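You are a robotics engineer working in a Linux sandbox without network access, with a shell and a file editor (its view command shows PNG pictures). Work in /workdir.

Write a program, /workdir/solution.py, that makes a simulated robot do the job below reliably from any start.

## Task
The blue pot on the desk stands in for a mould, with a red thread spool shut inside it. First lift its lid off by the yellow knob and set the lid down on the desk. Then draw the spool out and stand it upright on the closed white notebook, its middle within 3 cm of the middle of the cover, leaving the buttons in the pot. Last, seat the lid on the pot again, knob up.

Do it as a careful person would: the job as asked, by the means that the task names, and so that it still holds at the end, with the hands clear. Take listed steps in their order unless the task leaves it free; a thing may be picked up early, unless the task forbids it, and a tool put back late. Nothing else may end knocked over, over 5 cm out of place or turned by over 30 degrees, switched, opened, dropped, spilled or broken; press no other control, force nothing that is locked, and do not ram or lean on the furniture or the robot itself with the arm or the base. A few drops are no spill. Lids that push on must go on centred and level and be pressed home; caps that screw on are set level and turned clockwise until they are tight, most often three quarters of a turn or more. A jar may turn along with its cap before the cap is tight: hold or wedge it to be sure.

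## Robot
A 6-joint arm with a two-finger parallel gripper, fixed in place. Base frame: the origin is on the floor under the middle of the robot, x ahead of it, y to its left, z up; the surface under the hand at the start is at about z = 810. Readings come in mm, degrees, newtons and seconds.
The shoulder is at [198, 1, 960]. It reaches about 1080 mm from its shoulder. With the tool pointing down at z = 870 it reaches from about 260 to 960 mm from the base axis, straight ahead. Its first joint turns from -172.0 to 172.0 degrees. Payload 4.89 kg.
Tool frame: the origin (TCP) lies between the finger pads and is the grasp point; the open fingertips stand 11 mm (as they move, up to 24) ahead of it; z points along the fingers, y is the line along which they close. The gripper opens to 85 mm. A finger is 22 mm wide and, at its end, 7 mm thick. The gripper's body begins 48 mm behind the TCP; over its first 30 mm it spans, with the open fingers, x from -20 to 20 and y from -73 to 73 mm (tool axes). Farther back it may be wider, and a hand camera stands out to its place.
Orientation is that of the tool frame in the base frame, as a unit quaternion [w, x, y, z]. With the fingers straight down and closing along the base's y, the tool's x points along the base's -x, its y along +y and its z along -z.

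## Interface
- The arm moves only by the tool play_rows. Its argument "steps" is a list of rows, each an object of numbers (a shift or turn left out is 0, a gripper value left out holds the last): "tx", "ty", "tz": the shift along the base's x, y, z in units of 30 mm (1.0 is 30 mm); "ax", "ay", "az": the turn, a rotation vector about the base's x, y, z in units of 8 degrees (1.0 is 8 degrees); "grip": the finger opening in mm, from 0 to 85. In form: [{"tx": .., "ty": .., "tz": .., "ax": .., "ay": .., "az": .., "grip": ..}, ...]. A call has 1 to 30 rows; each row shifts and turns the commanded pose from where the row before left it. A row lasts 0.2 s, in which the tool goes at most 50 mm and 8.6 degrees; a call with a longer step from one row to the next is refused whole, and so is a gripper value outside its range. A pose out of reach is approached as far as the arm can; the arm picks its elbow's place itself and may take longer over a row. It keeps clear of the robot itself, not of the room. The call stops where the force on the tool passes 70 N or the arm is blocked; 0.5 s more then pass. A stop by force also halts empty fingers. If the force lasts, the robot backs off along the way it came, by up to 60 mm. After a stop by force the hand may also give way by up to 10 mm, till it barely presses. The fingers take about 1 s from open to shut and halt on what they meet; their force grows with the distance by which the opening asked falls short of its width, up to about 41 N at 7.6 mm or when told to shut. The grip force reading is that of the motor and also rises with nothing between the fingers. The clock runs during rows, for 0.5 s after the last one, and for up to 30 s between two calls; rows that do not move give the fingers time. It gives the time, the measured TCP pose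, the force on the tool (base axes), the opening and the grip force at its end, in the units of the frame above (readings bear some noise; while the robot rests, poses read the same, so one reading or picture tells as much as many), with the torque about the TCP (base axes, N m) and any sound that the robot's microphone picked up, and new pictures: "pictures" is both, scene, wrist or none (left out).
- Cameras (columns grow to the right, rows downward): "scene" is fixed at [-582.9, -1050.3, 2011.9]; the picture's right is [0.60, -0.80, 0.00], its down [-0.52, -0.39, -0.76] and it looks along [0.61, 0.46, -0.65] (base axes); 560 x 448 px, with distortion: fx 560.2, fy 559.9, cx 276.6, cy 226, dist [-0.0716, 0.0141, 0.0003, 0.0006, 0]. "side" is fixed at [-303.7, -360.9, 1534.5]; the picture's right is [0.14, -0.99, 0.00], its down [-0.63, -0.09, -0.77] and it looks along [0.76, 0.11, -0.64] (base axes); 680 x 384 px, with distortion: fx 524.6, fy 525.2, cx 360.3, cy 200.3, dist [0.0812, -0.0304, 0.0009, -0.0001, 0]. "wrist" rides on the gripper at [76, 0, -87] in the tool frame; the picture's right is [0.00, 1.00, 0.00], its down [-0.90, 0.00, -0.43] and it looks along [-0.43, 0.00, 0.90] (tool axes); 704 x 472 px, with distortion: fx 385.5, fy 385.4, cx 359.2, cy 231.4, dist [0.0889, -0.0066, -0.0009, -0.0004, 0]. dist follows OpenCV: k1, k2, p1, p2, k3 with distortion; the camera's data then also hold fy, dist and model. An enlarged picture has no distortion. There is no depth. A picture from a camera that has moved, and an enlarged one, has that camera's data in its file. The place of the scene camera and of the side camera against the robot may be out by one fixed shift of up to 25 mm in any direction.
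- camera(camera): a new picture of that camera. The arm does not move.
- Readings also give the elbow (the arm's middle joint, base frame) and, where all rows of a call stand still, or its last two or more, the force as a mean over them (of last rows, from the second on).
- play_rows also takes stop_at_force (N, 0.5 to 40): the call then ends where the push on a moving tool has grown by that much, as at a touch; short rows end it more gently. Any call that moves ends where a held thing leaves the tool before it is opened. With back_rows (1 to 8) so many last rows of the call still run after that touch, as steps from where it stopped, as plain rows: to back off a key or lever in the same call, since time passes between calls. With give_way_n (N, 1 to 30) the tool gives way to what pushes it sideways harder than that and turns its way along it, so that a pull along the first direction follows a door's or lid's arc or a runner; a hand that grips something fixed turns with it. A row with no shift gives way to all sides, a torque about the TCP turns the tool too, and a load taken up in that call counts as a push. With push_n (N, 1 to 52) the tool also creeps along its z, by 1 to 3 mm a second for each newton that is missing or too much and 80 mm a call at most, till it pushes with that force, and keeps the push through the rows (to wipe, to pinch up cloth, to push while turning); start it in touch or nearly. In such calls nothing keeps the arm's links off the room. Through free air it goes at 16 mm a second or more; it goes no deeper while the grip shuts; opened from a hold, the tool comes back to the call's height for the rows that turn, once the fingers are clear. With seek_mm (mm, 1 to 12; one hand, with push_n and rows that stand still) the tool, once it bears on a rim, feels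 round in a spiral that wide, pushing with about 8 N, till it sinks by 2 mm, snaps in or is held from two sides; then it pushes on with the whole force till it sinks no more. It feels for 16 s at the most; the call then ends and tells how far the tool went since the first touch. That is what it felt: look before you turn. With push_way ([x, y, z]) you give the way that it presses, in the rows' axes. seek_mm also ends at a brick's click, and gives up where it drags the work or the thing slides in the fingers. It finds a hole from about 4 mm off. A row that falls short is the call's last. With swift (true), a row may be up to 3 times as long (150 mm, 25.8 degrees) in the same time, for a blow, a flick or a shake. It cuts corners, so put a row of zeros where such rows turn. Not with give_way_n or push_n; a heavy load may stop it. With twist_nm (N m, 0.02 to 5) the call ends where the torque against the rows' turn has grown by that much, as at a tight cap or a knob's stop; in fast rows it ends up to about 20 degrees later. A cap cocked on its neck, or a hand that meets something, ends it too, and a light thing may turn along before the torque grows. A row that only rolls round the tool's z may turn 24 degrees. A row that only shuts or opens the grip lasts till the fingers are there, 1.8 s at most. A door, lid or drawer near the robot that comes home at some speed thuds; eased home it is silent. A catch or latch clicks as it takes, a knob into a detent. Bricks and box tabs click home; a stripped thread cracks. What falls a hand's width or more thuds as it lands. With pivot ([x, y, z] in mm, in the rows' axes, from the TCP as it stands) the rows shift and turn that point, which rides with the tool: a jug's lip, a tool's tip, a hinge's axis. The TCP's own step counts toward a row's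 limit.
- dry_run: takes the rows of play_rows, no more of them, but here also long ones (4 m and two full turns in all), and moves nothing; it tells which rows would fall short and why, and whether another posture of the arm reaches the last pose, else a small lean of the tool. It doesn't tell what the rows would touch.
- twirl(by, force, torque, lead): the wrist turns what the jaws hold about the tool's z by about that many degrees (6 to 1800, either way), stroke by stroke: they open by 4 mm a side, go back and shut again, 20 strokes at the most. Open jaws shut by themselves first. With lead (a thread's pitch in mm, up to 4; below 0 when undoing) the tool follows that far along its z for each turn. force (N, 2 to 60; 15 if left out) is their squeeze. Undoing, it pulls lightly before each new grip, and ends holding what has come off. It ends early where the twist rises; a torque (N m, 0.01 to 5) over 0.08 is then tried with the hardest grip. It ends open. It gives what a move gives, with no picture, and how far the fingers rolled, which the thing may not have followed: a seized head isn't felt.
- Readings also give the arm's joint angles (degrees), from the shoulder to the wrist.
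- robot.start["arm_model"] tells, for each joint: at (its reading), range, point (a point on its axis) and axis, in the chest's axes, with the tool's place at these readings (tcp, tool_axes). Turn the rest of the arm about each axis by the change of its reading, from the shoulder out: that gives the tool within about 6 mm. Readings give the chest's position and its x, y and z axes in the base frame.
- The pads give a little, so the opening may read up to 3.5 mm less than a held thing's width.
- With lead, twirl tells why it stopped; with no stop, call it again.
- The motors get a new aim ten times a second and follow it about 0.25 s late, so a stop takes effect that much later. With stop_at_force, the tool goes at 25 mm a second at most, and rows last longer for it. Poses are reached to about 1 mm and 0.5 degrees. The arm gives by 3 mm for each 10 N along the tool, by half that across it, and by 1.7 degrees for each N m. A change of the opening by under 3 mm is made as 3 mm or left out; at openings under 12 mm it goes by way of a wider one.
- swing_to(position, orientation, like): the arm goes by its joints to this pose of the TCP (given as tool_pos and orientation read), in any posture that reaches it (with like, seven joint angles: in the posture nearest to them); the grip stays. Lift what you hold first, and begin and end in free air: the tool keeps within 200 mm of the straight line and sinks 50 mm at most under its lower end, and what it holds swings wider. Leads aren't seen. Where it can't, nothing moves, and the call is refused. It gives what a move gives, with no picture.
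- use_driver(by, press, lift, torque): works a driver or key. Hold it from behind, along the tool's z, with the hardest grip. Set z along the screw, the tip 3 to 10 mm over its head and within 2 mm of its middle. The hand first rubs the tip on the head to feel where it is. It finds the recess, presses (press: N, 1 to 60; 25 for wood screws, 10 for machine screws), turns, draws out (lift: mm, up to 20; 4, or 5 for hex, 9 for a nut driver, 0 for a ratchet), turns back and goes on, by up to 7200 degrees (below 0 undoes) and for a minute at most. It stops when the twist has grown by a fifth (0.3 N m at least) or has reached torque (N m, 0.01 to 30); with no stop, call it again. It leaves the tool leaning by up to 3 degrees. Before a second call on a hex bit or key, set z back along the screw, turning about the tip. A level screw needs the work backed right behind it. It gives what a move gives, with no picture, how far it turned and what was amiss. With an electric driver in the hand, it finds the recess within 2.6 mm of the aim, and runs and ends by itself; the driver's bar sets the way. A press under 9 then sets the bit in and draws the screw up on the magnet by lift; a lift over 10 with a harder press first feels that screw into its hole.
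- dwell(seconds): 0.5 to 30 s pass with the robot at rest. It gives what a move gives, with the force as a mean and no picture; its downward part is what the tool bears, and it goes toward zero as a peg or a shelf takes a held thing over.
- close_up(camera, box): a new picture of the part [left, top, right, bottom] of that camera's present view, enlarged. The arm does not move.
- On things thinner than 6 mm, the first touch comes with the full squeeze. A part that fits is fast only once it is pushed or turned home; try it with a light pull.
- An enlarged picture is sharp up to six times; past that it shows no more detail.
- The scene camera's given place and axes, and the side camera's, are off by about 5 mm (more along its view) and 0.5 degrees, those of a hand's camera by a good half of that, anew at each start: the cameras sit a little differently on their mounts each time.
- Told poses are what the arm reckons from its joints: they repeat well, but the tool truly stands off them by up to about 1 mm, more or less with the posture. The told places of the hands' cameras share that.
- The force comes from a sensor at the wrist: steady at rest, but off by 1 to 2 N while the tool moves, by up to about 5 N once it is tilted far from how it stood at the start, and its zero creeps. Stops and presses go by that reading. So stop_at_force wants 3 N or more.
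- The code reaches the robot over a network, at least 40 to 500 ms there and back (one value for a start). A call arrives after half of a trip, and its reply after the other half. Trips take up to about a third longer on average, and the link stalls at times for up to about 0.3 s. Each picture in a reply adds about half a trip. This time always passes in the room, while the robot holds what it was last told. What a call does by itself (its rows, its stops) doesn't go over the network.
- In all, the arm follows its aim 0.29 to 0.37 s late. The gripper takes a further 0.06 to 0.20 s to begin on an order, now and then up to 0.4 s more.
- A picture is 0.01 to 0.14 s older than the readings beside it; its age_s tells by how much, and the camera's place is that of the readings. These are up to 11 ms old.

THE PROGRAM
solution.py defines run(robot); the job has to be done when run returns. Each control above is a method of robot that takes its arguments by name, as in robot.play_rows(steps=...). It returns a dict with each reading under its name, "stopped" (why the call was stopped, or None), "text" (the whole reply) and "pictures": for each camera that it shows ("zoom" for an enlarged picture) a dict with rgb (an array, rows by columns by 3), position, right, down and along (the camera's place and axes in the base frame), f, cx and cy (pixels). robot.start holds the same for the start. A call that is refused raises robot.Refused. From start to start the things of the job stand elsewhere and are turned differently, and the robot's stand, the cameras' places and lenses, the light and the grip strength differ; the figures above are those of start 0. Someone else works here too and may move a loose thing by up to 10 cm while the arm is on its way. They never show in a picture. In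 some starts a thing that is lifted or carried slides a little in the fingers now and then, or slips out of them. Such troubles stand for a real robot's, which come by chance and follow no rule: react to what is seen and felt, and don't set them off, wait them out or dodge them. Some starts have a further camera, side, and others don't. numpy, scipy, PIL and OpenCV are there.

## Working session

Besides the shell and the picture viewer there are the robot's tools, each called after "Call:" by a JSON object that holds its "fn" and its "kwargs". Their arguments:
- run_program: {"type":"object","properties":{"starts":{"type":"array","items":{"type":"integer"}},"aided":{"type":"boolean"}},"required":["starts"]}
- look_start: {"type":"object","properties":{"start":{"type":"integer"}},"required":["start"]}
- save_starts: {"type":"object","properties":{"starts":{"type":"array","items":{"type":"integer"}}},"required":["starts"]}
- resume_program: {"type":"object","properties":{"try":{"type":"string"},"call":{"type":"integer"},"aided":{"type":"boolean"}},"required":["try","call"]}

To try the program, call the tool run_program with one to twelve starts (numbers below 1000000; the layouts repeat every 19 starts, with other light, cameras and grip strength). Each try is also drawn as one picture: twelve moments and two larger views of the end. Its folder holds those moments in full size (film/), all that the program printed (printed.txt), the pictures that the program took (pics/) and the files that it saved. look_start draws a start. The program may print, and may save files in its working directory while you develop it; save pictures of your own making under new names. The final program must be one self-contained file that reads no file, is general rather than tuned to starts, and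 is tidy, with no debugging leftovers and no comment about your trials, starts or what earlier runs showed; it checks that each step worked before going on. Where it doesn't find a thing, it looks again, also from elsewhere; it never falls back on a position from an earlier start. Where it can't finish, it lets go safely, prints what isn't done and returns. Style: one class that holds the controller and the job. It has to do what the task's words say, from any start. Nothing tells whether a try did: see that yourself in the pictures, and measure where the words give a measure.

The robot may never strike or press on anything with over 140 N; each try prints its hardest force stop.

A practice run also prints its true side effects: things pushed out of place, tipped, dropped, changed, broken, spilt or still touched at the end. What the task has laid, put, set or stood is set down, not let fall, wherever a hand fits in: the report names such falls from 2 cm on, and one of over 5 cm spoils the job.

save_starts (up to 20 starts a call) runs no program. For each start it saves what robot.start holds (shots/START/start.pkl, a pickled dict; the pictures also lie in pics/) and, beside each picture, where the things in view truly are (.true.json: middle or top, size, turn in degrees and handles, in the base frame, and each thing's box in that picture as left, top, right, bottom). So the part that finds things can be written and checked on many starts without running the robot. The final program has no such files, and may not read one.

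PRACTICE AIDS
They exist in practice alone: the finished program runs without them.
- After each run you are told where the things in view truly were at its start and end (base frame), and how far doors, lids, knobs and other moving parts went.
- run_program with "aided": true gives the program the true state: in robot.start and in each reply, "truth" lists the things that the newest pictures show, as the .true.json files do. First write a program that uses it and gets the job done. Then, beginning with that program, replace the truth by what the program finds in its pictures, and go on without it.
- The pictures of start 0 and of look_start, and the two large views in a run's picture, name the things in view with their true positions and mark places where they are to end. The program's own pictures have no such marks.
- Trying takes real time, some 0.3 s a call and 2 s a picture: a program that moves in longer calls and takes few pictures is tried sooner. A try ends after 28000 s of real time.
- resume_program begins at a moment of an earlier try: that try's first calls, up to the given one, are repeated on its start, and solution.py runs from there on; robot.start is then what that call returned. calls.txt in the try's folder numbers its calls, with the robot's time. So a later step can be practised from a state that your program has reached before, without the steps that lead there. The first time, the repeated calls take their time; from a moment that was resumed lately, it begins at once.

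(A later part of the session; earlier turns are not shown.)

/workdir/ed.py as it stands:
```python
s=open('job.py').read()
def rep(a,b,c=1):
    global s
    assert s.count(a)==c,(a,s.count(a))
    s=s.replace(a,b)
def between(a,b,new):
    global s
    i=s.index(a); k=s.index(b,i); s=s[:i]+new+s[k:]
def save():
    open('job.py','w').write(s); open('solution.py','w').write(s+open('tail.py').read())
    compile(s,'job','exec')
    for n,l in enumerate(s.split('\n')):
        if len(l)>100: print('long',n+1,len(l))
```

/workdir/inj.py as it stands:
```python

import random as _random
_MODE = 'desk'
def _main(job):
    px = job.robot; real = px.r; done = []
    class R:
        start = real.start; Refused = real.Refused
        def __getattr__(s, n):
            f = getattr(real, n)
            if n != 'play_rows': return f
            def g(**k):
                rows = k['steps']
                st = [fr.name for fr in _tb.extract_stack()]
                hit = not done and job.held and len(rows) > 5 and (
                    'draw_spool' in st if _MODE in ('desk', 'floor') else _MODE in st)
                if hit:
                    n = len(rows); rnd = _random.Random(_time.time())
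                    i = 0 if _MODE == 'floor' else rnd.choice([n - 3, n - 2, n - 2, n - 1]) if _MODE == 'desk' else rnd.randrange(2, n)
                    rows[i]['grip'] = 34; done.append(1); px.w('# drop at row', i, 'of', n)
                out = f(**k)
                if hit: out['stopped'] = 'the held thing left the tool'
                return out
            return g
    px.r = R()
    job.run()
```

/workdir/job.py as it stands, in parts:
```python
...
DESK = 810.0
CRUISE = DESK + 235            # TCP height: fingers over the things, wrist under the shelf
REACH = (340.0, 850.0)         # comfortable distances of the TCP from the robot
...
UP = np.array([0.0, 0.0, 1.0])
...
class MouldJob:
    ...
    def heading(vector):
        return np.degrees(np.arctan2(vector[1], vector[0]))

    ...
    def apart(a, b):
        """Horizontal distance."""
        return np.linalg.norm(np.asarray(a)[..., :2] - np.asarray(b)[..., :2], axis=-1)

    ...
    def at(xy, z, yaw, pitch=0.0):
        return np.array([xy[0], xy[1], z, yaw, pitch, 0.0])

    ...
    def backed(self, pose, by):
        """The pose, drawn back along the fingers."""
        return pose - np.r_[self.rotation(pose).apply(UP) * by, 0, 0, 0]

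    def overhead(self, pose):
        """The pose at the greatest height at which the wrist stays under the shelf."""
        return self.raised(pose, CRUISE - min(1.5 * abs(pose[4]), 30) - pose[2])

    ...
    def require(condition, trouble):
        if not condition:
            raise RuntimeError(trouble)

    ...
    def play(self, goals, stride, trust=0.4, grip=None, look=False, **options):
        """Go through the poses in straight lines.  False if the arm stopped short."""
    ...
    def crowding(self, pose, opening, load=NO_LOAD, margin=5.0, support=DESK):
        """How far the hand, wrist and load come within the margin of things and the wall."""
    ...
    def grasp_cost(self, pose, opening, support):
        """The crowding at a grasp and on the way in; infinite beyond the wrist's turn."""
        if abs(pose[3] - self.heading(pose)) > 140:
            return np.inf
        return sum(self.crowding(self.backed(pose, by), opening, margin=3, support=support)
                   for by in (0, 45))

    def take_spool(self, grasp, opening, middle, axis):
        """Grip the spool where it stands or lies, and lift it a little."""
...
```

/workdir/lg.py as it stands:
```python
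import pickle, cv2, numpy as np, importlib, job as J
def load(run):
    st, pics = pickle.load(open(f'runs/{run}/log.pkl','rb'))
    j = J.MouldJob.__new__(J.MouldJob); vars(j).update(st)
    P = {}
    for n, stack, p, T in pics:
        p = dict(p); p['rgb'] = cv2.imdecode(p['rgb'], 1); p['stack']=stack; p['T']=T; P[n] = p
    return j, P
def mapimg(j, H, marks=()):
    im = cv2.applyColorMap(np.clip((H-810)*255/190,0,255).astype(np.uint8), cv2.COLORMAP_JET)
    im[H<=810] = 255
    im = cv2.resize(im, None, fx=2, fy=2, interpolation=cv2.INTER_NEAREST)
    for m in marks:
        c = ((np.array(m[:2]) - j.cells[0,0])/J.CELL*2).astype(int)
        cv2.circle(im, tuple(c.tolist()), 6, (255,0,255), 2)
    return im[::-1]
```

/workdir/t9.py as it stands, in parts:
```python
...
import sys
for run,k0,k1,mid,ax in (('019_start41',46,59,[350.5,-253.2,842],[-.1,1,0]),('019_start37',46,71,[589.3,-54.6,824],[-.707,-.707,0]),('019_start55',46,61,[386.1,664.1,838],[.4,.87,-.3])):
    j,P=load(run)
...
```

View /workdir/v.png

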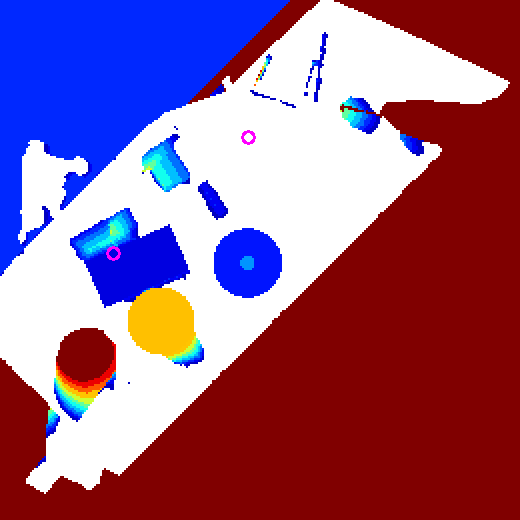

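```bash
cd /workdir && sed -i 's/rnd.choice(\[n - 3, n - 2, n - 2, n - 1\])/rnd.choice([n - 3, n - 3, n - 2])/' inj.py && cat job.py tail.py inj.py > solution.py
```

```text
(no output)
```

Call:
{"fn": "run_program", "kwargs": {"starts": [41,42,43,44,57,74], "aided": true}}

```text
start 41: the program ran to its end; ended at 804 s after 237 calls; force stops 0; side effects: thread red tipped; thread red was dropped, not set down; picture: runs/020_start41/film.png
truly, at the start (base frame, mm): pot lid middle [444.0, -390.0, 960.0], turned -135.0 degrees; wall desk top top [619.0, -124.0, 810.0], turned -135.0 degrees; notebook middle [396.0, -279.0, 819.0], turned -67.0 degrees; pot middle [444.0, -390.0, 875.0], turned -135.0 degrees; crumpled tissue middle [284.0, -432.0, 957.0], turned -125.0 degrees; crumpled tissue middle [314.0, -499.0, 945.0], turned -161.0 degrees; crumpled tissue middle [307.0, -457.0, 904.0], turned -131.0 degrees; desk bin middle [296.0, -463.0, 882.0], turned -127.0 degrees; crumpled tissue middle [297.0, -461.0, 847.0], turned -135.0 degrees; notebook cover middle [397.0, -282.0, 828.0], turned to -0.0 degrees (shut 0.0, open 170.0); remote plus key middle [325.0, -230.0, 829.0], slid to -0.0 (shut 0.0, open 2.0); remote minus key middle [314.0, -212.0, 829.0], slid to -0.0 (shut 0.0, open 2.0); remote power key middle [338.0, -211.0, 829.0], slid to -0.0 (shut 0.0, open 2.0); remote control middle [331.0, -215.0, 819.0], turned -60.0 degrees; water bottle middle [505.0, -372.0, 1491.0], turned -75.0 degrees; swab box lid middle [455.0, -80.0, 837.0], turned -147.0 degrees
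truly, at the end (base frame, mm): pot lid middle [616.0, -275.0, 835.0], turned -134.0 degrees; wall desk top top [619.0, -124.0, 810.0], turned -135.0 degrees; thread spool middle [369.0, -415.0, 824.0], turned -86.0 degrees; notebook middle [396.0, -279.0, 819.0], turned -67.0 degrees; pot middle [442.0, -389.0, 875.0], turned -136.0 degrees; crumpled tissue middle [312.0, -501.0, 945.0], turned -162.0 degrees; crumpled tissue middle [282.0, -433.0, 957.0], turned -127.0 degrees; crumpled tissue middle [306.0, -458.0, 904.0], turned -131.0 degrees; desk bin middle [295.0, -464.0, 882.0], turned -127.0 degrees; crumpled tissue middle [295.0, -462.0, 847.0], turned -135.0 degrees; spare button middle [423.0, -405.0, 816.0], turned -136.0 degrees; spare button middle [423.0, -373.0, 816.0], turned -78.0 degrees; spare button middle [459.0, -406.0, 816.0], turned -116.0 degrees; spare button middle [458.0, -371.0, 816.0], turned -97.0 degrees; notebook cover middle [397.0, -282.0, 828.0], turned to -0.0 degrees (shut 0.0, open 170.0); remote plus key middle [325.0, -230.0, 830.0], slid to -0.0 (shut 0.0, open 2.0)
truly, parts that move: notebook cover turns from 0 (shut) to 170 (open) degrees: -0 at the start, -0 to -0 on the way, -0 at the end; remote plus key slides from 0 (shut) to 2 (open) mm: -0 at the start, -0 to -0 on the way, -0 at the end; remote minus key slides from 0 (shut) to 2 (open) mm: -0 at the start, -0 to -0 on the way, -0 at the end; remote power key slides from 0 (shut) to 2 (open) mm: -0 at the start, -0 to -0 on the way, -0 at the end; right desk drawer slides from 0 (shut) to 290 (open) mm: 0 at the start, 0 to 0 on the way, 0 at the end; light switch turns from -5 (shut) to 5 (open) degrees: 5 at the start, 5 to 5 on the way, 5 at the end; left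 desk drawer slides from 0 (shut) to 290 (open) mm: 0 at the start, 0 to 0 on the way, 0 at the end
stand spool: a move ended early (the held thing left the tool)
stand spool: the hand met something on its way
stand spool: the hand met something on its way
stand spool: the hand met something on its way
stand spool: the hand met something on its way
stand spool: the hand met something on its way
stand spool: the hand met something on its way
stand spool: the spool was not seen from two sides
stand spool: the hand met something on its way
stand spool: the spool was not seen from two sides
stand spool: the spool was not seen from two sides
stand spool: the hand met something on its way
Not done: standing the spool on the notebook, seating the lid

start 42: the program ran to its end; ended at 260 s after 111 calls; force stops 0; side effects: thread red was dropped, not set down; picture: runs/020_start42/film.png
truly, at the start (base frame, mm): pot lid middle [409.0, -426.0, 960.0], turned -135.0 degrees; wall desk top top [583.0, -159.0, 810.0], turned -135.0 degrees; notebook middle [360.0, -315.0, 819.0], turned -67.0 degrees; pot middle [409.0, -426.0, 875.0], turned -135.0 degrees; crumpled tissue middle [248.0, -468.0, 957.0], turned -125.0 degrees; crumpled tissue middle [279.0, -535.0, 945.0], turned -161.0 degrees; crumpled tissue middle [272.0, -492.0, 904.0], turned -131.0 degrees; desk bin middle [261.0, -498.0, 882.0], turned -127.0 degrees; crumpled tissue middle [261.0, -497.0, 847.0], turned -135.0 degrees; notebook cover middle [361.0, -317.0, 828.0], turned to -0.0 degrees (shut 0.0, open 170.0); remote plus key middle [290.0, -266.0, 829.0], slid to -0.0 (shut 0.0, open 2.0); remote minus key middle [279.0, -248.0, 829.0], slid to -0.0 (shut 0.0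, open 2.0); remote power key middle [303.0, -246.0, 829.0], slid to -0.0 (shut 0.0, open 2.0); remote control middle [296.0, -250.0, 819.0], turned -60.0 degrees; water bottle middle [470.0, -407.0, 1491.0], turned -75.0 degrees; right desk drawer middle [325.0, -302.0, 707.0], slid to 0.0 (shut 0.0, open 290.0)
truly, at the end (base frame, mm): pot lid middle [410.0, -426.0, 960.0], turned -135.0 degrees; wall desk top top [583.0, -159.0, 810.0], turned -135.0 degrees; thread spool middle [362.0, -313.0, 850.0], turned -144.0 degrees; notebook middle [360.0, -315.0, 819.0], turned -67.0 degrees; pot middle [410.0, -426.0, 875.0], turned -136.0 degrees; crumpled tissue middle [248.0, -468.0, 957.0], turned -125.0 degrees; crumpled tissue middle [272.0, -492.0, 904.0], turned -131.0 degrees; crumpled tissue middle [279.0, -535.0, 945.0], turned -161.0 degrees; remote plus key middle [290.0, -266.0, 829.0], slid to -0.0 (shut 0.0, open 2.0); notebook cover middle [361.0, -317.0, 828.0], turned to -0.0 degrees (shut 0.0, open 170.0); remote power key middle [303.0, -246.0, 829.0], slid to -0.0 (shut 0.0, open 2.0); remote minus key middle [279.0, -248.0, 829.0], slid to -0.0 (shut 0.0, open 2.0); remote control middle [296.0, -250.0, 819.0], turned -60.0 degrees; desk bin middle [261.0, -498.0, 882.0], turned -127.0 degrees; crumpled tissue middle [261.0, -497.0, 847.0], turned -135.0 degrees; swab box lid middle [419.0, -115.0, 837.0], turned -147.0 degrees
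truly, parts that move: notebook cover turns from 0 (shut) to 170 (open) degrees: -0 at the start, -0 to -0 on the way, -0 at the end; remote plus key slides from 0 (shut) to 2 (open) mm: -0 at the start, -0 to -0 on the way, -0 at the end; remote minus key slides from 0 (shut) to 2 (open) mm: -0 at the start, -0 to -0 on the way, -0 at the end; remote power key slides from 0 (shut) to 2 (open) mm: -0 at the start, -0 to -0 on the way, -0 at the end; right desk drawer slides from 0 (shut) to 290 (open) mm: 0 at the start, 0 to 0 on the way, 0 at the end; left desk drawer slides from 0 (shut) to 290 (open) mm: 0 at the start, 0 to 0 on the way, 0 at the end
stand spool: a move ended early (the held thing left the tool)
stand spool: the spool is no longer where it was
Done: the spool stands on the notebook and the lid is seated.

start 43: the program ran to its end; ended at 478 s after 183 calls; force stops 0; side effects: thread red was dropped, not set down; picture: runs/020_start43/film.png
truly, at the start (base frame, mm): pot lid middle [515.0, -390.0, 960.0], turned -135.0 degrees; wall desk top top [689.0, -124.0, 810.0], turned -135.0 degrees; notebook middle [467.0, -279.0, 819.0], turned -67.0 degrees; pot middle [515.0, -390.0, 875.0], turned -135.0 degrees; crumpled tissue middle [354.0, -432.0, 957.0], turned -125.0 degrees; crumpled tissue middle [385.0, -499.0, 945.0], turned -161.0 degrees; crumpled tissue middle [378.0, -457.0, 904.0], turned -131.0 degrees; notebook cover middle [468.0, -282.0, 828.0], turned to -0.0 degrees (shut 0.0, open 170.0); remote plus key middle [396.0, -230.0, 829.0], slid to -0.0 (shut 0.0, open 2.0); remote power key middle [409.0, -211.0, 829.0], slid to -0.0 (shut 0.0, open 2.0); remote minus key middle [385.0, -212.0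, 829.0], slid to -0.0 (shut 0.0, open 2.0); remote control middle [402.0, -215.0, 819.0], turned -60.0 degrees; desk bin middle [367.0, -463.0, 882.0], turned -127.0 degrees; swab box lid middle [525.0, -80.0, 837.0], turned -147.0 degrees; lip balm middle [617.0, -144.0, 817.0], turned -147.0 degrees; swab box middle [525.0, -80.0, 822.0], turned -147.0 degrees
truly, at the end (base frame, mm): pot lid middle [515.0, -388.0, 960.0], turned -135.0 degrees; wall desk top top [689.0, -124.0, 810.0], turned -135.0 degrees; thread spool middle [467.0, -278.0, 850.0], turned -151.0 degrees; notebook middle [467.0, -279.0, 819.0], turned -67.0 degrees; pot middle [515.0, -389.0, 875.0], turned -134.0 degrees; crumpled tissue middle [354.0, -432.0, 957.0], turned -125.0 degrees; crumpled tissue middle [378.0, -457.0, 904.0], turned -131.0 degrees; crumpled tissue middle [385.0, -499.0, 945.0], turned -161.0 degrees; remote plus key middle [396.0, -230.0, 829.0], slid to -0.0 (shut 0.0, open 2.0); notebook cover middle [468.0, -282.0, 828.0], turned to -0.0 degrees (shut 0.0, open 170.0); remote minus key middle [385.0, -212.0, 829.0], slid to -0.0 (shut 0.0, open 2.0); remote power key middle [409.0, -211.0, 829.0], slid to -0.0 (shut 0.0, open 2.0); remote control middle [402.0, -215.0, 819.0], turned -60.0 degrees; desk bin middle [367.0, -463.0, 882.0], turned -127.0 degrees; swab box lid middle [525.0, -80.0, 837.0], turned -147.0 degrees; swab box middle [525.0, -80.0, 822.0], turned -147.0 degrees
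truly, parts that move: notebook cover turns from 0 (shut) to 170 (open) degrees: -0 at the start, -0 to -0 on the way, -0 at the end; remote plus key slides from 0 (shut) to 2 (open) mm: -0 at the start, -0 to -0 on the way, -0 at the end; remote power key slides from 0 (shut) to 2 (open) mm: -0 at the start, -0 to -0 on the way, -0 at the end; remote minus key slides from 0 (shut) to 2 (open) mm: -0 at the start, -0 to -0 on the way, -0 at the end; right desk drawer slides from 0 (shut) to 290 (open) mm: 0 at the start, 0 to 0 on the way, 0 at the end; light switch turns from -5 (shut) to 5 (open) degrees: 5 at the start, 5 to 5 on the way, 5 at the end; left desk drawer slides from 0 (shut) to 290 (open) mm: 0 at the start, 0 to 0 on the way, 0 at the end
stand spool: a move ended early (the held thing left the tool)
stand spool: the spool is no longer where it was
stand spool: the spool is no longer where it was
Done: the spool stands on the notebook and the lid is seated.

start 44: the program ran to its end; ended at 327 s after 122 calls; force stops 0; side effects: thread red was dropped, not set down; picture: runs/020_start44/film.png
truly, at the start (base frame, mm): pot lid middle [444.0, -390.0, 960.0], turned -135.0 degrees; wall desk top top [619.0, -124.0, 810.0], turned -135.0 degrees; notebook middle [396.0, -279.0, 819.0], turned -67.0 degrees; pot middle [444.0, -390.0, 875.0], turned -135.0 degrees; swab box lid middle [455.0, -80.0, 837.0], turned -147.0 degrees; swab box middle [455.0, -80.0, 822.0], turned -147.0 degrees; lip balm middle [546.0, -144.0, 817.0], turned -147.0 degrees; remote power key middle [338.0, -211.0, 829.0], slid to -0.0 (shut 0.0, open 2.0); notebook cover middle [397.0, -282.0, 828.0], turned to -0.0 degrees (shut 0.0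, open 170.0); remote plus key middle [325.0, -230.0, 829.0], slid to -0.0 (shut 0.0, open 2.0); remote minus key middle [314.0, -212.0, 829.0], slid to -0.0 (shut 0.0, open 2.0); remote control middle [331.0, -215.0, 819.0], turned -60.0 degrees; crumpled tissue middle [284.0, -432.0, 957.0], turned -125.0 degrees; crumpled tissue middle [307.0, -457.0, 904.0], turned -131.0 degrees; crumpled tissue middle [314.0, -499.0, 945.0], turned -161.0 degrees; water bottle middle [505.0, -372.0, 1491.0], turned -75.0 degrees
truly, at the end (base frame, mm): pot lid middle [445.0, -389.0, 960.0], turned -133.0 degrees; wall desk top top [619.0, -124.0, 810.0], turned -135.0 degrees; thread spool middle [397.0, -279.0, 850.0], turned -109.0 degrees; notebook middle [396.0, -279.0, 819.0], turned -67.0 degrees; pot middle [444.0, -390.0, 875.0], turned -135.0 degrees; crumpled tissue middle [284.0, -432.0, 957.0], turned -125.0 degrees; crumpled tissue middle [307.0, -457.0, 904.0], turned -131.0 degrees; crumpled tissue middle [314.0, -499.0, 945.0], turned -161.0 degrees; remote plus key middle [325.0, -230.0, 829.0], slid to -0.0 (shut 0.0, open 2.0); notebook cover middle [397.0, -282.0, 828.0], turned to -0.0 degrees (shut 0.0, open 170.0); remote power key middle [338.0, -211.0, 829.0], slid to -0.0 (shut 0.0, open 2.0); remote minus key middle [314.0, -212.0, 829.0], slid to -0.0 (shut 0.0, open 2.0); remote control middle [331.0, -215.0, 819.0], turned -60.0 degrees; desk bin middle [296.0, -463.0, 882.0], turned -127.0 degrees; crumpled tissue middle [297.0, -461.0, 847.0], turned -135.0 degrees; swab box lid middle [455.0, -80.0, 837.0], turned -147.0 degrees
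truly, parts that move: remote power key slides from 0 (shut) to 2 (open) mm: -0 at the start, -0 to -0 on the way, -0 at the end; notebook cover turns from 0 (shut) to 170 (open) degrees: -0 at the start, -0 to -0 on the way, -0 at the end; remote plus key slides from 0 (shut) to 2 (open) mm: -0 at the start, -0 to -0 on the way, -0 at the end; remote minus key slides from 0 (shut) to 2 (open) mm: -0 at the start, -0 to -0 on the way, -0 at the end; right desk drawer slides from 0 (shut) to 290 (open) mm: 0 at the start, 0 to 0 on the way, 0 at the end; left desk drawer slides from 0 (shut) to 290 (open) mm: 0 at the start, 0 to 0 on the way, 0 at the end
stand spool: a move ended early (the held thing left the tool)
Done: the spool stands on the notebook and the lid is seated.

start 57: the program ran to its end; ended at 308 s after 111 calls; force stops 0; side effects: thread red was dropped, not set down; picture: runs/020_start57/film.png
truly, at the start (base frame, mm): pot lid middle [444.0, -390.0, 960.0], turned -135.0 degrees; wall desk top top [619.0, -124.0, 810.0], turned -135.0 degrees; notebook middle [538.0, -283.0, 819.0], turned -129.0 degrees; pot middle [444.0, -390.0, 875.0], turned -135.0 degrees; remote power key middle [338.0, -211.0, 829.0], slid to -0.0 (shut 0.0, open 2.0); swab box lid middle [455.0, -80.0, 837.0], turned -147.0 degrees; remote plus key middle [325.0, -230.0, 829.0], slid to -0.0 (shut 0.0, open 2.0); remote minus key middle [314.0, -212.0, 829.0], slid to -0.0 (shut 0.0, open 2.0); remote control middle [331.0, -215.0, 819.0], turned -60.0 degrees; crumpled tissue middle [284.0, -432.0, 957.0], turned -125.0 degrees; swab box middle [455.0, -80.0, 822.0], turned -147.0 degrees; lip balm middle [546.0, -144.0, 817.0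], turned -147.0 degrees; notebook cover middle [537.0, -285.0, 828.0], turned to -0.0 degrees (shut 0.0, open 170.0); crumpled tissue middle [307.0, -457.0, 904.0], turned -131.0 degrees; water bottle middle [505.0, -372.0, 1491.0], turned -75.0 degrees; crumpled tissue middle [314.0, -499.0, 945.0], turned -161.0 degrees
truly, at the end (base frame, mm): pot lid middle [444.0, -391.0, 960.0], turned -135.0 degrees; wall desk top top [619.0, -124.0, 810.0], turned -135.0 degrees; thread spool middle [536.0, -283.0, 850.0], turned -159.0 degrees; notebook middle [538.0, -283.0, 819.0], turned -129.0 degrees; pot middle [444.0, -390.0, 875.0], turned -135.0 degrees; notebook cover middle [537.0, -285.0, 828.0], turned to -0.0 degrees (shut 0.0, open 170.0); crumpled tissue middle [284.0, -432.0, 957.0], turned -125.0 degrees; crumpled tissue middle [307.0, -457.0, 904.0], turned -131.0 degrees; remote power key middle [338.0, -211.0, 829.0], slid to -0.0 (shut 0.0, open 2.0); remote plus key middle [325.0, -230.0, 829.0], slid to -0.0 (shut 0.0, open 2.0); crumpled tissue middle [314.0, -499.0, 945.0], turned -161.0 degrees; remote control middle [331.0, -215.0, 819.0], turned -60.0 degrees; remote minus key middle [314.0, -212.0, 829.0], slid to -0.0 (shut 0.0, open 2.0); lip balm middle [546.0, -144.0, 817.0], turned -147.0 degrees; desk bin middle [296.0, -463.0, 882.0], turned -127.0 degrees; swab box lid middle [455.0, -80.0, 837.0], turned -147.0 degrees
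truly, parts that move: remote power key slides from 0 (shut) to 2 (open) mm: -0 at the start, -0 to -0 on the way, -0 at the end; remote plus key slides from 0 (shut) to 2 (open) mm: -0 at the start, -0 to -0 on the way, -0 at the end; remote minus key slides from 0 (shut) to 2 (open) mm: -0 at the start, -0 to -0 on the way, -0 at the end; notebook cover turns from 0 (shut) to 170 (open) degrees: -0 at the start, -0 to -0 on the way, -0 at the end; right desk drawer slides from 0 (shut) to 290 (open) mm: 0 at the start, 0 to 0 on the way, 0 at the end; light switch turns from -5 (shut) to 5 (open) degrees: 5 at the start, 5 to 5 on the way, 5 at the end; left desk drawer slides from 0 (shut) to 290 (open) mm: 0 at the start, 0 to 0 on the way, 0 at the end
stand spool: a move ended early (the held thing left the tool)
stand spool: the spool is no longer where it was
Done: the spool stands on the notebook and the lid is seated.

start 74: the program ran to its end; ended at 449 s after 176 calls; force stops 0; side effects: thread red was dropped, not set down; picture: runs/020_start74/film.png
truly, at the start (base frame, mm): pot lid middle [412.0, 740.0, 960.0], turned 0.0 degrees; wall desk top top [100.0, 675.0, 810.0], turned 0.0 degrees; notebook middle [368.0, 628.0, 819.0], turned 68.0 degrees; pot middle [412.0, 740.0, 875.0], turned 0.0 degrees; short used cotton swab middle [-85.0, 527.0, 812.0], turned 19.0 degrees; mid-length used cotton swab middle [-60.0, 583.0, 812.0], turned 116.0 degrees; swab box lid middle [185.0, 528.0, 837.0], turned -12.0 degrees; short used cotton swab middle [-141.0, 603.0, 812.0], turned 28.0 degrees; swab box middle [185.0, 528.0, 822.0], turned -12.0 degrees; long used cotton swab middle [-171.0, 604.0, 812.0], turned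 36.0 degrees; lip balm middle [166.0, 638.0, 817.0], turned -12.0 degrees; phone charger middle [-154.0, 726.0, 825.0], turned -6.0 degrees; light switch middle [-118.0, 890.0, 1193.0], turned to 5.0 degrees (shut -5.0, open 5.0)
truly, at the end (base frame, mm): pot lid middle [417.0, 718.0, 960.0], turned 0.0 degrees; wall desk top top [100.0, 675.0, 810.0], turned 0.0 degrees; thread spool middle [368.0, 628.0, 850.0], turned -73.0 degrees; notebook middle [368.0, 627.0, 819.0], turned 68.0 degrees; pot middle [417.0, 718.0, 875.0], turned -4.0 degrees; crumpled tissue middle [590.0, 674.0, 957.0], turned 24.0 degrees; remote plus key middle [383.0, 543.0, 829.0], slid to -0.0 (shut 0.0, open 2.0); notebook cover middle [369.0, 629.0, 828.0], turned to -0.0 degrees (shut 0.0, open 170.0); remote minus key middle [378.0, 522.0, 829.0], slid to -0.0 (shut 0.0, open 2.0); remote power key middle [360.0, 538.0, 829.0], slid to -0.0 (shut 0.0, open 2.0); crumpled tissue middle [581.0, 707.0, 904.0], turned 21.0 degrees; remote control middle [368.0, 536.0, 819.0], turned 75.0 degrees; crumpled tissue middle [595.0, 748.0, 945.0], turned -8.0 degrees; desk bin middle [594.0, 708.0, 882.0], turned 26.0 degrees; crumpled tissue middle [593.0, 706.0, 847.0], turned 18.0 degrees; swab box lid middle [185.0, 528.0, 837.0], turned -12.0 degrees
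truly, parts that move: light switch turns from -5 (shut) to 5 (open) degrees: 5 at the start, 5 to 5 on the way, 5 at the end; notebook cover turns from 0 (shut) to 170 (open) degrees: -0 at the start, -0 to -0 on the way, -0 at the end; remote plus key slides from 0 (shut) to 2 (open) mm: -0 at the start, -0 to -0 on the way, -0 at the end; remote power key slides from 0 (shut) to 2 (open) mm: -0 at the start, -0 to -0 on the way, -0 at the end; remote minus key slides from 0 (shut) to 2 (open) mm: -0 at the start, -0 to -0 on the way, -0 at the end; right desk drawer slides from 0 (shut) to 290 (open) mm: 0 at the start, 0 to 0 on the way, 0 at the end; left desk drawer slides from 0 (shut) to 290 (open) mm: 0 at the start, 0 to 0 on the way, 0 at the end
stand spool: a move ended early (the held thing left the tool)
stand spool: the fingers met something beside the spool
stand spool: a move ended early (None)
stand spool: a move ended early (None)
stand spool: a move ended early (None)
stand spool: a move ended early (None)
stand spool: a move ended early (None)
stand spool: a move ended early (None)
stand spool: a move ended early (None)
Done: the spool stands on the notebook and the lid is seated.
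```

```bash
cd /workdir && grep -B2 "!!" runs/020_start74/log.txt | grep -v "^--\|!!\|choose_bench" | sed 's/etch_spool>//; s/ight_spool>//' | cut -c1-175 | head -24; grep "locate_spool \[\|choose_b" runs/020_start74/log.txt | head -8; for s in 42 43 57; do grep -B3 "no longer" runs/020_start$s/log.txt | grep -o "thread spool.*\|locate_spool \[.*" | tr '\n' ' '; echo; done; cat runs/020_start74/calls.txt | sed -n 80,90p | cut -c1-200
```

```text
# drop at row 8 of 11
47 t109 g>stand_spool>draw_spool [367.8, 627.7, 904.4] [90, 0] Fz 0.4 g 33.5 the held thing left the tool thread spool[342, 584, 843]y-33.0t90
64 t0 rtake_spool>look None  Fz 0 g None 
65 t169 rtake_spool>feel [351.4, 600.4, 873.2] [58, 30] Fz -0.4 g 40.4 stopped in row 9: the force on the tool  pot[417, 713, 880]y-6.0t6
102 t288 rrelease>jaws [543.3, 574.4, 844.2] [180, -45] Fz -0.3 g 42.8  desk bin[592, 704, 882]y24.0t0
103 t290 frrelease [570.0, 573.6, 871.2] [-180, -45] Fz -0.2 g 42.8 
106 t294 let_go [570.1, 571.0, 891.3] [-180, -44] Fz 0.0 g 58.8 
107 t296 stand_spool>view>travel [568.7, 570.5, 904.2] [-180, -44] Fz 0.0 g 85.2  desk bin[594, 708, 882]y26.0t0
110 t299 let_go [568.3, 569.1, 915.8] [-180, -44] Fz -0.1 g 85.2 
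111 t301 stand_spool>view>travel [567.2, 567.9, 927.9] [-180, -44] Fz -0.1 g 85.2 
114 t304 let_go [567.3, 566.6, 938.4] [180, -44] Fz -0.3 g 85.2 
115 t305 stand_spool>view>travel [566.3, 565.1, 946.7] [-180, -43] Fz 0.4 g 85.2 
118 t309 let_go [565.5, 563.9, 959.1] [-180, -43] Fz -0.8 g 85.2 
119 t310 stand_spool>view>travel [564.7, 562.4, 967.4] [-180, -43] Fz -0.5 g 85.2 
122 t314 let_go [563.9, 561.0, 980.5] [-180, -42] Fz -0.2 g 85.2 
123 t315 stand_spool>view>travel [563.0, 559.6, 988.1] [-180, -42] Fz 0.0 g 85.2 
125 t317 let_go [560.7, 559.0, 997.0] [-180, -42] Fz 0.0 g 85.2 
126 t318 stand_spool>view>travel [559.8, 557.7, 1005.3] [-180, -42] Fz -0.1 g 85.2 
   .. locate_spool [342.1 584.5 842. ] [-0.5 -0.8 -0. ]
   .. choose_bench 7.6 [523.8 595.7 824. ]
   .. locate_spool [341.9 584.  842. ] [-0.5 -0.8 -0. ]
   .. choose_bench 2.5 [528.4 574.3 824. ]
   .. locate_spool [529.4 573.8 824. ] [-1. -0.  0.]
   .. choose_bench 1.1 [560.4 606.3 824. ]
   .. locate_spool [530.1 574.6 831.5] [0. 0. 1.]
   .. locate_spool [368.5 628.3 849.5] [0. 0. 1.]
thread spool[401, -301, 850]y-144.0t0 
thread spool[617, -109, 824]y-57.0t90 lip balm[611, -154, 817]y-127.0t0 
thread spool[580, -310, 850]y-144.0t0 
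80 217.1 s play_rows
81 224.8 s play_rows
82 230.7 s play_rows
83 230.9 s camera
84 234.0 s play_rows
85 235.8 s play_rows
86 237.1 s play_rows
87 241.1 s play_rows
88 243.9 s play_rows
89 245.2 s play_rows
90 246.9 s play_rows
```

```bash
cd /workdir && cat > p5.py <<'EOF'
from ed import rep, between, save
between('''    def grasp_cost(self''','''    def take_spool(''','''    def grasp_cost(self, pose, opening, support):
        """The crowding at a grasp and on the way in, with more weight on the tall things."""
        if abs(pose[3] - self.heading(pose)) > 140:
            return np.inf
        stretch = max(self.apart(self.backed(pose, WRIST), [0, 0]) - REACH[1], 0)
        return stretch + sum(self.crowding(way, opening, margin=3, support=support)
                             + 3 * self.crowding(way, opening, margin=12, support=DESK + 105)
                             for way in (pose, self.backed(pose, 45)))

''')
rep('''FINGER_TIP = 24.4 ''','''WRIST = 242.0                  # the wrist's middle, behind the TCP
FINGER_TIP = 24.4 ''')
rep("pose[:3] - 242 * turn.apply(UP)","pose[:3] - WRIST * turn.apply(UP)")
rep('''        self.play([self.overhead(self.pose), self.at(self.pose, CRUISE, self.pose[3])], 30)
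''','''        self.play([self.overhead(self.pose)], 30)
        self.play([self.at(self.pose, CRUISE, self.pose[3])], 30)
''')
save()
EOF
python3 p5.py; sed -i "s/^for run,k0,k1,mid,ax in (/for run,k0,k1,mid,ax in (('020_start74',48,62,[342.1,584.5,842],[-.5,-.8,0]),('020_start41',48,62,[369,-415,824],[1,0.07,0]),/" t9.py; python3 t9.py; grep "locate_spool \[" runs/020_start41/log.txt | head -2
```

```text
020_start74 11 10 swing 551.1 bench (np.float64(0.0), array([108., 628., 824.]))
0 ['-', '-', '-', '-', '-']
180 [57, 47, 25, 13, 68]
90 [20, 27, 45, 55, 48]
270 [48, 55, 45, 27, 20]
020_start41 9 11 swing 5715.6 bench (np.float64(38.848103850681), array([652.,  10., 824.]))
0 [2827, 2330, 1791, 2010, 2264]
180 [2606, 2034, 1549, 1991, 2715]
90 ['-', '-', '-', '-', '-']
270 [1525, 1934, 2475, 2605, 2380]
019_start41 9 10 swing 897.1 bench (np.float64(22.158915278797323), array([652.,  10., 824.]))
0 [198, 35, 21, 58, 105]
180 [105, 58, 21, 7, 38]
90 [57, 74, 110, 60, 59]
270 [59, 60, 110, 74, 57]
019_start37 10 13 swing 57.3 bench (np.float64(0.0), array([588., -22., 824.]))
0 [0, 0, 0, 0, 0]
180 [0, 0, 0, 0, 0]
90 [0, 0, 0, 0, 0]
270 ['-', '-', '-', '-', '-']
019_start55 11 10 swing 2747.5 bench (np.float64(0.0), array([492., 500., 824.]))
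0 [47, 83, 593, 1465, 2077]
180 ['-', '-', '-', '-', '-']
90 [932, 1039, 1122, 1116, 1071]
270 [1071, 1116, 1122, 1053, 935]
   .. locate_spool [ 370.6 -413.8  824. ] [1.  0.1 0. ]
   .. locate_spool [ 370.3 -413.9  824. ] [1.  0.1 0. ]
```

```bash
cd /workdir && cat > p6.py <<'EOF'
from ed import rep, between, save
rep("if cost < bench_cost + 3 and","if cost < bench_cost + 15 and")
rep('''            _, (turn, pitch), grasp, opening = min(options, key=lambda option: option[0])
''','''            cost, (turn, pitch), grasp, opening = min(options, key=lambda option: option[0])
            self.hopeless = cost > 600
            self.require(not self.hopeless, "the spool lies where the hand does not fit")
''')
save()
EOF
python3 p6.py; sed "s/^_MODE = 'desk'/_MODE = _random.Random(_time.time()).choice(['park_lid', 'close_pot'])/" inj.py > inj2.py; cat job.py tail.py inj2.py > solution.py
```

```text
(no output)
```

Call:
{"fn": "run_program", "kwargs": {"starts": [45,46,47,76], "aided": true}}

```text
start 45: the program ran to its end; ended at 160 s after 86 calls; force stops 0; side effects: none; picture: runs/021_start45/film.png
truly, at the start (base frame, mm): pot lid middle [409.0, -426.0, 960.0], turned -135.0 degrees; wall desk top top [583.0, -159.0, 810.0], turned -135.0 degrees; notebook middle [360.0, -315.0, 819.0], turned -67.0 degrees; pot middle [409.0, -426.0, 875.0], turned -135.0 degrees; swab box lid middle [419.0, -115.0, 837.0], turned -147.0 degrees; swab box middle [419.0, -115.0, 822.0], turned -147.0 degrees; lip balm middle [511.0, -180.0, 817.0], turned -147.0 degrees; remote power key middle [303.0, -246.0, 829.0], slid to -0.0 (shut 0.0, open 2.0); notebook cover middle [361.0, -317.0, 828.0], turned to -0.0 degrees (shut 0.0, open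 170.0); remote minus key middle [279.0, -248.0, 829.0], slid to -0.0 (shut 0.0, open 2.0); remote control middle [296.0, -250.0, 819.0], turned -60.0 degrees; water bottle middle [470.0, -407.0, 1491.0], turned -75.0 degrees; crumpled tissue middle [248.0, -468.0, 957.0], turned -125.0 degrees; mid-length used cotton swab middle [631.0, 19.0, 812.0], turned -19.0 degrees
truly, at the end (base frame, mm): pot lid middle [410.0, -424.0, 960.0], turned -131.0 degrees; wall desk top top [583.0, -159.0, 810.0], turned -135.0 degrees; thread spool middle [361.0, -316.0, 850.0], turned -125.0 degrees; notebook middle [360.0, -315.0, 819.0], turned -67.0 degrees; pot middle [409.0, -425.0, 875.0], turned -135.0 degrees; crumpled tissue middle [248.0, -468.0, 957.0], turned -125.0 degrees; crumpled tissue middle [272.0, -492.0, 904.0], turned -131.0 degrees; crumpled tissue middle [279.0, -535.0, 945.0], turned -161.0 degrees; remote plus key middle [290.0, -266.0, 829.0], slid to -0.0 (shut 0.0, open 2.0); notebook cover middle [361.0, -317.0, 828.0], turned to -0.0 degrees (shut 0.0, open 170.0); remote minus key middle [279.0, -248.0, 829.0], slid to -0.0 (shut 0.0, open 2.0); remote power key middle [303.0, -246.0, 829.0], slid to -0.0 (shut 0.0, open 2.0); desk bin middle [261.0, -498.0, 882.0], turned -127.0 degrees; remote control middle [296.0, -250.0, 819.0], turned -60.0 degrees; swab box lid middle [419.0, -115.0, 837.0], turned -147.0 degrees; right desk drawer middle [325.0, -302.0, 707.0], slid to 0.0 (shut 0.0, open 290.0)
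truly, parts that move: remote power key slides from 0 (shut) to 2 (open) mm: -0 at the start, -0 to -0 on the way, -0 at the end; notebook cover turns from 0 (shut) to 170 (open) degrees: -0 at the start, -0 to -0 on the way, -0 at the end; remote minus key slides from 0 (shut) to 2 (open) mm: -0 at the start, -0 to -0 on the way, -0 at the end; remote plus key slides from 0 (shut) to 2 (open) mm: -0 at the start, -0 to -0 on the way, -0 at the end; right desk drawer slides from 0 (shut) to 290 (open) mm: 0 at the start, 0 to 0 on the way, 0 at the end; left desk drawer slides from 0 (shut) to 290 (open) mm: 0 at the start, 0 to 0 on the way, 0 at the end
open pot: a move ended early (the held thing left the tool)
Done: the spool stands on the notebook and the lid is seated.

start 46: the program ran to its end; ended at 175 s after 86 calls; force stops 0; side effects: none; picture: runs/021_start46/film.png
truly, at the start (base frame, mm): pot lid middle [515.0, -390.0, 960.0], turned -135.0 degrees; wall desk top top [689.0, -124.0, 810.0], turned -135.0 degrees; notebook middle [467.0, -279.0, 819.0], turned -67.0 degrees; pot middle [515.0, -390.0, 875.0], turned -135.0 degrees; crumpled tissue middle [354.0, -432.0, 957.0], turned -125.0 degrees; crumpled tissue middle [385.0, -499.0, 945.0], turned -161.0 degrees; crumpled tissue middle [378.0, -457.0, 904.0], turned -131.0 degrees; desk bin middle [367.0, -463.0, 882.0], turned -127.0 degrees; crumpled tissue middle [367.0, -461.0, 847.0], turned -135.0 degrees; notebook cover middle [468.0, -282.0, 828.0], turned to -0.0 degrees (shut 0.0, open 170.0); remote plus key middle [396.0, -230.0, 829.0], slid to -0.0 (shut 0.0, open 2.0); remote minus key middle [385.0, -212.0, 829.0], slid to -0.0 (shut 0.0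, open 2.0); remote power key middle [409.0, -211.0, 829.0], slid to -0.0 (shut 0.0, open 2.0); remote control middle [402.0, -215.0, 819.0], turned -60.0 degrees; water bottle middle [576.0, -372.0, 1491.0], turned -75.0 degrees
truly, at the end (base frame, mm): pot lid middle [506.0, -396.0, 960.0], turned -70.0 degrees; wall desk top top [689.0, -124.0, 810.0], turned -135.0 degrees; thread spool middle [466.0, -279.0, 850.0], turned 175.0 degrees; notebook middle [467.0, -279.0, 819.0], turned -67.0 degrees; pot middle [506.0, -396.0, 875.0], turned -136.0 degrees; crumpled tissue middle [354.0, -432.0, 957.0], turned -125.0 degrees; crumpled tissue middle [378.0, -457.0, 904.0], turned -131.0 degrees; crumpled tissue middle [385.0, -499.0, 945.0], turned -161.0 degrees; remote plus key middle [396.0, -230.0, 829.0], slid to -0.0 (shut 0.0, open 2.0); notebook cover middle [468.0, -282.0, 828.0], turned to -0.0 degrees (shut 0.0, open 170.0); remote minus key middle [385.0, -212.0, 829.0], slid to -0.0 (shut 0.0, open 2.0); remote power key middle [409.0, -211.0, 829.0], slid to -0.0 (shut 0.0, open 2.0); remote control middle [402.0, -215.0, 819.0], turned -60.0 degrees; desk bin middle [367.0, -463.0, 882.0], turned -127.0 degrees; crumpled tissue middle [367.0, -461.0, 847.0], turned -135.0 degrees; swab box lid middle [525.0, -80.0, 837.0], turned -147.0 degrees
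truly, parts that move: notebook cover turns from 0 (shut) to 170 (open) degrees: -0 at the start, -0 to -0 on the way, -0 at the end; remote plus key slides from 0 (shut) to 2 (open) mm: -0 at the start, -0 to -0 on the way, -0 at the end; remote minus key slides from 0 (shut) to 2 (open) mm: -0 at the start, -0 to -0 on the way, -0 at the end; remote power key slides from 0 (shut) to 2 (open) mm: -0 at the start, -0 to -0 on the way, -0 at the end; right desk drawer slides from 0 (shut) to 290 (open) mm: 0 at the start, 0 to 0 on the way, 0 at the end; left desk drawer slides from 0 (shut) to 290 (open) mm: 0 at the start, 0 to 0 on the way, 0 at the end
open pot: a move ended early (the held thing left the tool)
Done: the spool stands on the notebook and the lid is seated.

start 47: the program ran to its end; ended at 112 s after 71 calls; force stops 0; side effects: blue pot lid was dropped, not set down; picture: runs/021_start47/film.png
truly, at the start (base frame, mm): pot lid middle [444.0, -390.0, 960.0], turned -135.0 degrees; wall desk top top [619.0, -124.0, 810.0], turned -135.0 degrees; notebook middle [396.0, -279.0, 819.0], turned -67.0 degrees; pot middle [444.0, -390.0, 875.0], turned -135.0 degrees; crumpled tissue middle [284.0, -432.0, 957.0], turned -125.0 degrees; crumpled tissue middle [314.0, -499.0, 945.0], turned -161.0 degrees; crumpled tissue middle [307.0, -457.0, 904.0], turned -131.0 degrees; desk bin middle [296.0, -463.0, 882.0], turned -127.0 degrees
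truly, at the end (base frame, mm): pot lid middle [529.0, -341.0, 882.0], turned -99.0 degrees; wall desk top top [619.0, -124.0, 810.0], turned -135.0 degrees; thread spool middle [441.0, -392.0, 835.0], turned -131.0 degrees; notebook middle [396.0, -279.0, 819.0], turned -67.0 degrees; pot middle [441.0, -392.0, 875.0], turned -135.0 degrees; notebook cover middle [397.0, -282.0, 828.0], turned to -0.0 degrees (shut 0.0, open 170.0); crumpled tissue middle [284.0, -432.0, 957.0], turned -125.0 degrees; remote power key middle [338.0, -211.0, 829.0], slid to -0.0 (shut 0.0, open 2.0); spare button middle [460.0, -409.0, 816.0], turned -114.0 degrees; spare button middle [420.0, -411.0, 816.0], turned -133.0 degrees; remote control middle [331.0, -215.0, 819.0], turned -60.0 degrees; crumpled tissue middle [307.0, -457.0, 904.0], turned -131.0 degrees; lip balm middle [546.0, -144.0, 817.0], turned -147.0 degrees; crumpled tissue middle [314.0, -499.0, 945.0], turned -161.0 degrees; swab box lid middle [455.0, -80.0, 837.0], turned -147.0 degrees; swab box middle [455.0, -80.0, 822.0], turned -147.0 degrees
truly, parts that move: notebook cover turns from 0 (shut) to 170 (open) degrees: -0 at the start, -0 to -0 on the way, -0 at the end; remote plus key slides from 0 (shut) to 2 (open) mm: -0 at the start, -0 to -0 on the way, -0 at the end; remote power key slides from 0 (shut) to 2 (open) mm: -0 at the start, -0 to -0 on the way, -0 at the end; remote minus key slides from 0 (shut) to 2 (open) mm: -0 at the start, -0 to -0 on the way, -0 at the end; right desk drawer slides from 0 (shut) to 290 (open) mm: 0 at the start, 0 to 0 on the way, 0 at the end; light switch turns from -5 (shut) to 5 (open) degrees: 5 at the start, 5 to 5 on the way, 5 at the end; left desk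 drawer slides from 0 (shut) to 290 (open) mm: 0 at the start, 0 to 0 on the way, 0 at the end
open pot: a move ended early (the held thing left the tool)
open pot: the lid was lost from view
open pot: the lid was lost from view
open pot: the lid was lost from view
open pot: the lid was lost from view
open pot: a move ended early (stopped in row 8: the arm was blocked (hand on something outside); the commanded pose is now the measured one)
Not done: setting the lid on the desk, standing the spool on the notebook, seating the lid

start 76: the program ran to its end; ended at 267 s after 128 calls; force stops 0; side effects: none; picture: runs/021_start76/film.png
truly, at the start (base frame, mm): pot lid middle [444.0, -390.0, 960.0], turned -135.0 degrees; wall desk top top [619.0, -124.0, 810.0], turned -135.0 degrees; notebook middle [538.0, -283.0, 819.0], turned -129.0 degrees; pot middle [444.0, -390.0, 875.0], turned -135.0 degrees; swab box lid middle [455.0, -80.0, 837.0], turned -147.0 degrees; swab box middle [455.0, -80.0, 822.0], turned -147.0 degrees; remote power key middle [338.0, -211.0, 829.0], slid to -0.0 (shut 0.0, open 2.0); remote minus key middle [314.0, -212.0, 829.0], slid to -0.0 (shut 0.0, open 2.0); remote plus key middle [325.0, -230.0, 829.0], slid to -0.0 (shut 0.0, open 2.0); remote control middle [331.0, -215.0, 819.0], turned -60.0 degrees; lip balm middle [546.0, -144.0, 817.0], turned -147.0 degrees; notebook cover middle [537.0, -285.0, 828.0], turned to -0.0 degrees (shut 0.0, open 170.0); crumpled tissue middle [284.0, -432.0, 957.0], turned -125.0 degrees; water bottle middle [505.0, -372.0, 1491.0], turned -75.0 degrees; crumpled tissue middle [307.0, -457.0, 904.0], turned -131.0 degrees; crumpled tissue middle [314.0, -499.0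, 945.0], turned -161.0 degrees
truly, at the end (base frame, mm): pot lid middle [445.0, -390.0, 960.0], turned 148.0 degrees; wall desk top top [619.0, -124.0, 810.0], turned -135.0 degrees; thread spool middle [523.0, -290.0, 850.0], turned -130.0 degrees; notebook middle [538.0, -283.0, 819.0], turned -129.0 degrees; pot middle [445.0, -390.0, 875.0], turned -135.0 degrees; crumpled tissue middle [284.0, -432.0, 957.0], turned -125.0 degrees; notebook cover middle [537.0, -285.0, 828.0], turned to -0.0 degrees (shut 0.0, open 170.0); crumpled tissue middle [307.0, -457.0, 904.0], turned -131.0 degrees; crumpled tissue middle [314.0, -499.0, 945.0], turned -161.0 degrees; remote plus key middle [325.0, -230.0, 829.0], slid to -0.0 (shut 0.0, open 2.0); remote power key middle [338.0, -211.0, 829.0], slid to -0.0 (shut 0.0, open 2.0); remote control middle [331.0, -215.0, 819.0], turned -60.0 degrees; remote minus key middle [314.0, -212.0, 829.0], slid to -0.0 (shut 0.0, open 2.0); desk bin middle [296.0, -463.0, 882.0], turned -127.0 degrees; lip balm middle [546.0, -144.0, 817.0], turned -147.0 degrees; swab box lid middle [455.0, -80.0, 837.0], turned -147.0 degrees
truly, parts that move: remote power key slides from 0 (shut) to 2 (open) mm: -0 at the start, -0 to -0 on the way, -0 at the end; remote minus key slides from 0 (shut) to 2 (open) mm: -0 at the start, -0 to -0 on the way, -0 at the end; remote plus key slides from 0 (shut) to 2 (open) mm: -0 at the start, -0 to -0 on the way, -0 at the end; notebook cover turns from 0 (shut) to 170 (open) degrees: -0 at the start, -0 to -0 on the way, -0 at the end; right desk drawer slides from 0 (shut) to 290 (open) mm: 0 at the start, 0 to 0 on the way, 0 at the end; light switch turns from -5 (shut) to 5 (open) degrees: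 5 at the start, 5 to 5 on the way, 5 at the end; left desk drawer slides from 0 (shut) to 290 (open) mm: 0 at the start, 0 to 0 on the way, 0 at the end
close pot: a move ended early (the held thing left the tool)
close pot: the knob is not between the fingers
close pot: the knob is not between the fingers
Done: the spool stands on the notebook and the lid is seated.
```

```bash
cd /workdir && for s in 45 46 47; do grep -A1 "^# drop" runs/021_start$s/log.txt | cut -c1-170; done; grep -B3 "blocked" runs/021_start47/log.txt | head -5| cut -c1-200; echo; grep -A40 "^# drop" runs/021_start76/log.txt | grep "lid\[\|lid_in\|!!\|spool\[\|circle_in\|drop" | cut -c1-190 | head -32
```

```text
# drop at row 7 of 11
21 t45 open_pot>park_lid>carry [581.0, -309.4, 890.1] [-45, 0] Fz 0.1 g 34.3 the held thing left the tool pot lid[565, -320, 835]y-132.0t0
# drop at row 4 of 11
20 t46 open_pot>park_lid>carry [687.4, -274.5, 889.8] [-45, 0] Fz 0.7 g 34.3 the held thing left the tool pot lid[633, -346, 835]y-145.0t0 pot[510, -393, 875]y-135.0t0
# drop at row 2 of 11
20 t46 open_pot>park_lid>carry [615.6, -274.7, 889.9] [-46, 0] Fz 0.1 g 34.0 the held thing left the tool pot lid[529, -341, 882]y-99.0t75 pot[441, -392, 875]y-135.0t0
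66 t0 open_pot>find_lid>look None  Fz 0 g None 
67 t106 find_lid>view>travel [533.5, -348.2, 1044.7] [-45, 0] Fz 0.6 g 84.8 
   .. lid_in [ 463.  -285.6 1202.6] 72.5
68 t108 open_pot>find_lid>travel [460.3, -279.7, 1059.6] [-45, 1] Fz -0.5 g 44.7 stopped in row 8: the arm was blocked (h
   !! open_pot RuntimeError('a move ended early (stopped in row 8: the arm was blocked (hand on something outside); the commanded pose is now the measured one)')

# drop at row 5 of 13
61 t132 g>close_pot>carry [444.3, -390.9, 1005.5] [-45, 0] Fz 0.3 g 34.3 the held thing left the tool pot lid[610, -239, 847]y-134.0t13 thread spool[523, -290, 850]y-130.0t0
   !! close_pot RuntimeError('a move ended early (the held thing left the tool)')
62 t133 let_go [444.3, -390.6, 1044.8] [-45, 0] Fz -0.4 g 34.3  pot lid[613, -237, 847]y-135.0t13
63 t134 let_go [444.4, -390.8, 1044.5] [-45, 0] Fz -0.5 g 34.3  pot lid[615, -236, 846]y-136.0t12
64 t136 find_open_pot>view>travel [445.0, -389.4, 1044.5] [-45, 0] Fz -0.4 g 85.3  pot lid[617, -234, 846]y-137.0t12
   .. circle_in [ 444.6 -390.1]
65 t138 find_lid>view>travel [558.6, -294.0, 1045.0] [-44, 0] Fz 0.4 g 85.3  pot lid[620, -233, 846]y-138.0t11
   .. lid_in [ 622.3 -229.8  858.7] 10.9
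   .. lid_in [ 621.8 -230.7  860.5] 10.6
   .. lid_in [ 621.8 -230.4  860.3] 10.7
   .. lid_in [ 622.4 -230.2  858. ] 11.1
   .. lid_in [ 622.  -230.6  859.8] 10.7
   .. lid_in [ 622.  -230.5  860.1] 10.8
   .. circle_in None
   !! open_pot RuntimeError('the knob is not between the fingers')
   .. circle_in [ 444.7 -390. ]
   .. lid_in [ 622.3 -230.1  857.8] 11.2
   .. lid_in [ 622.5 -230.6  859.9] 10.7
   .. lid_in [ 622.1 -230.3  860.3] 10.7
   .. lid_in [ 622.3 -230.5  857.5] 11.1
   .. lid_in [ 622.  -230.4  860.1] 10.6
```

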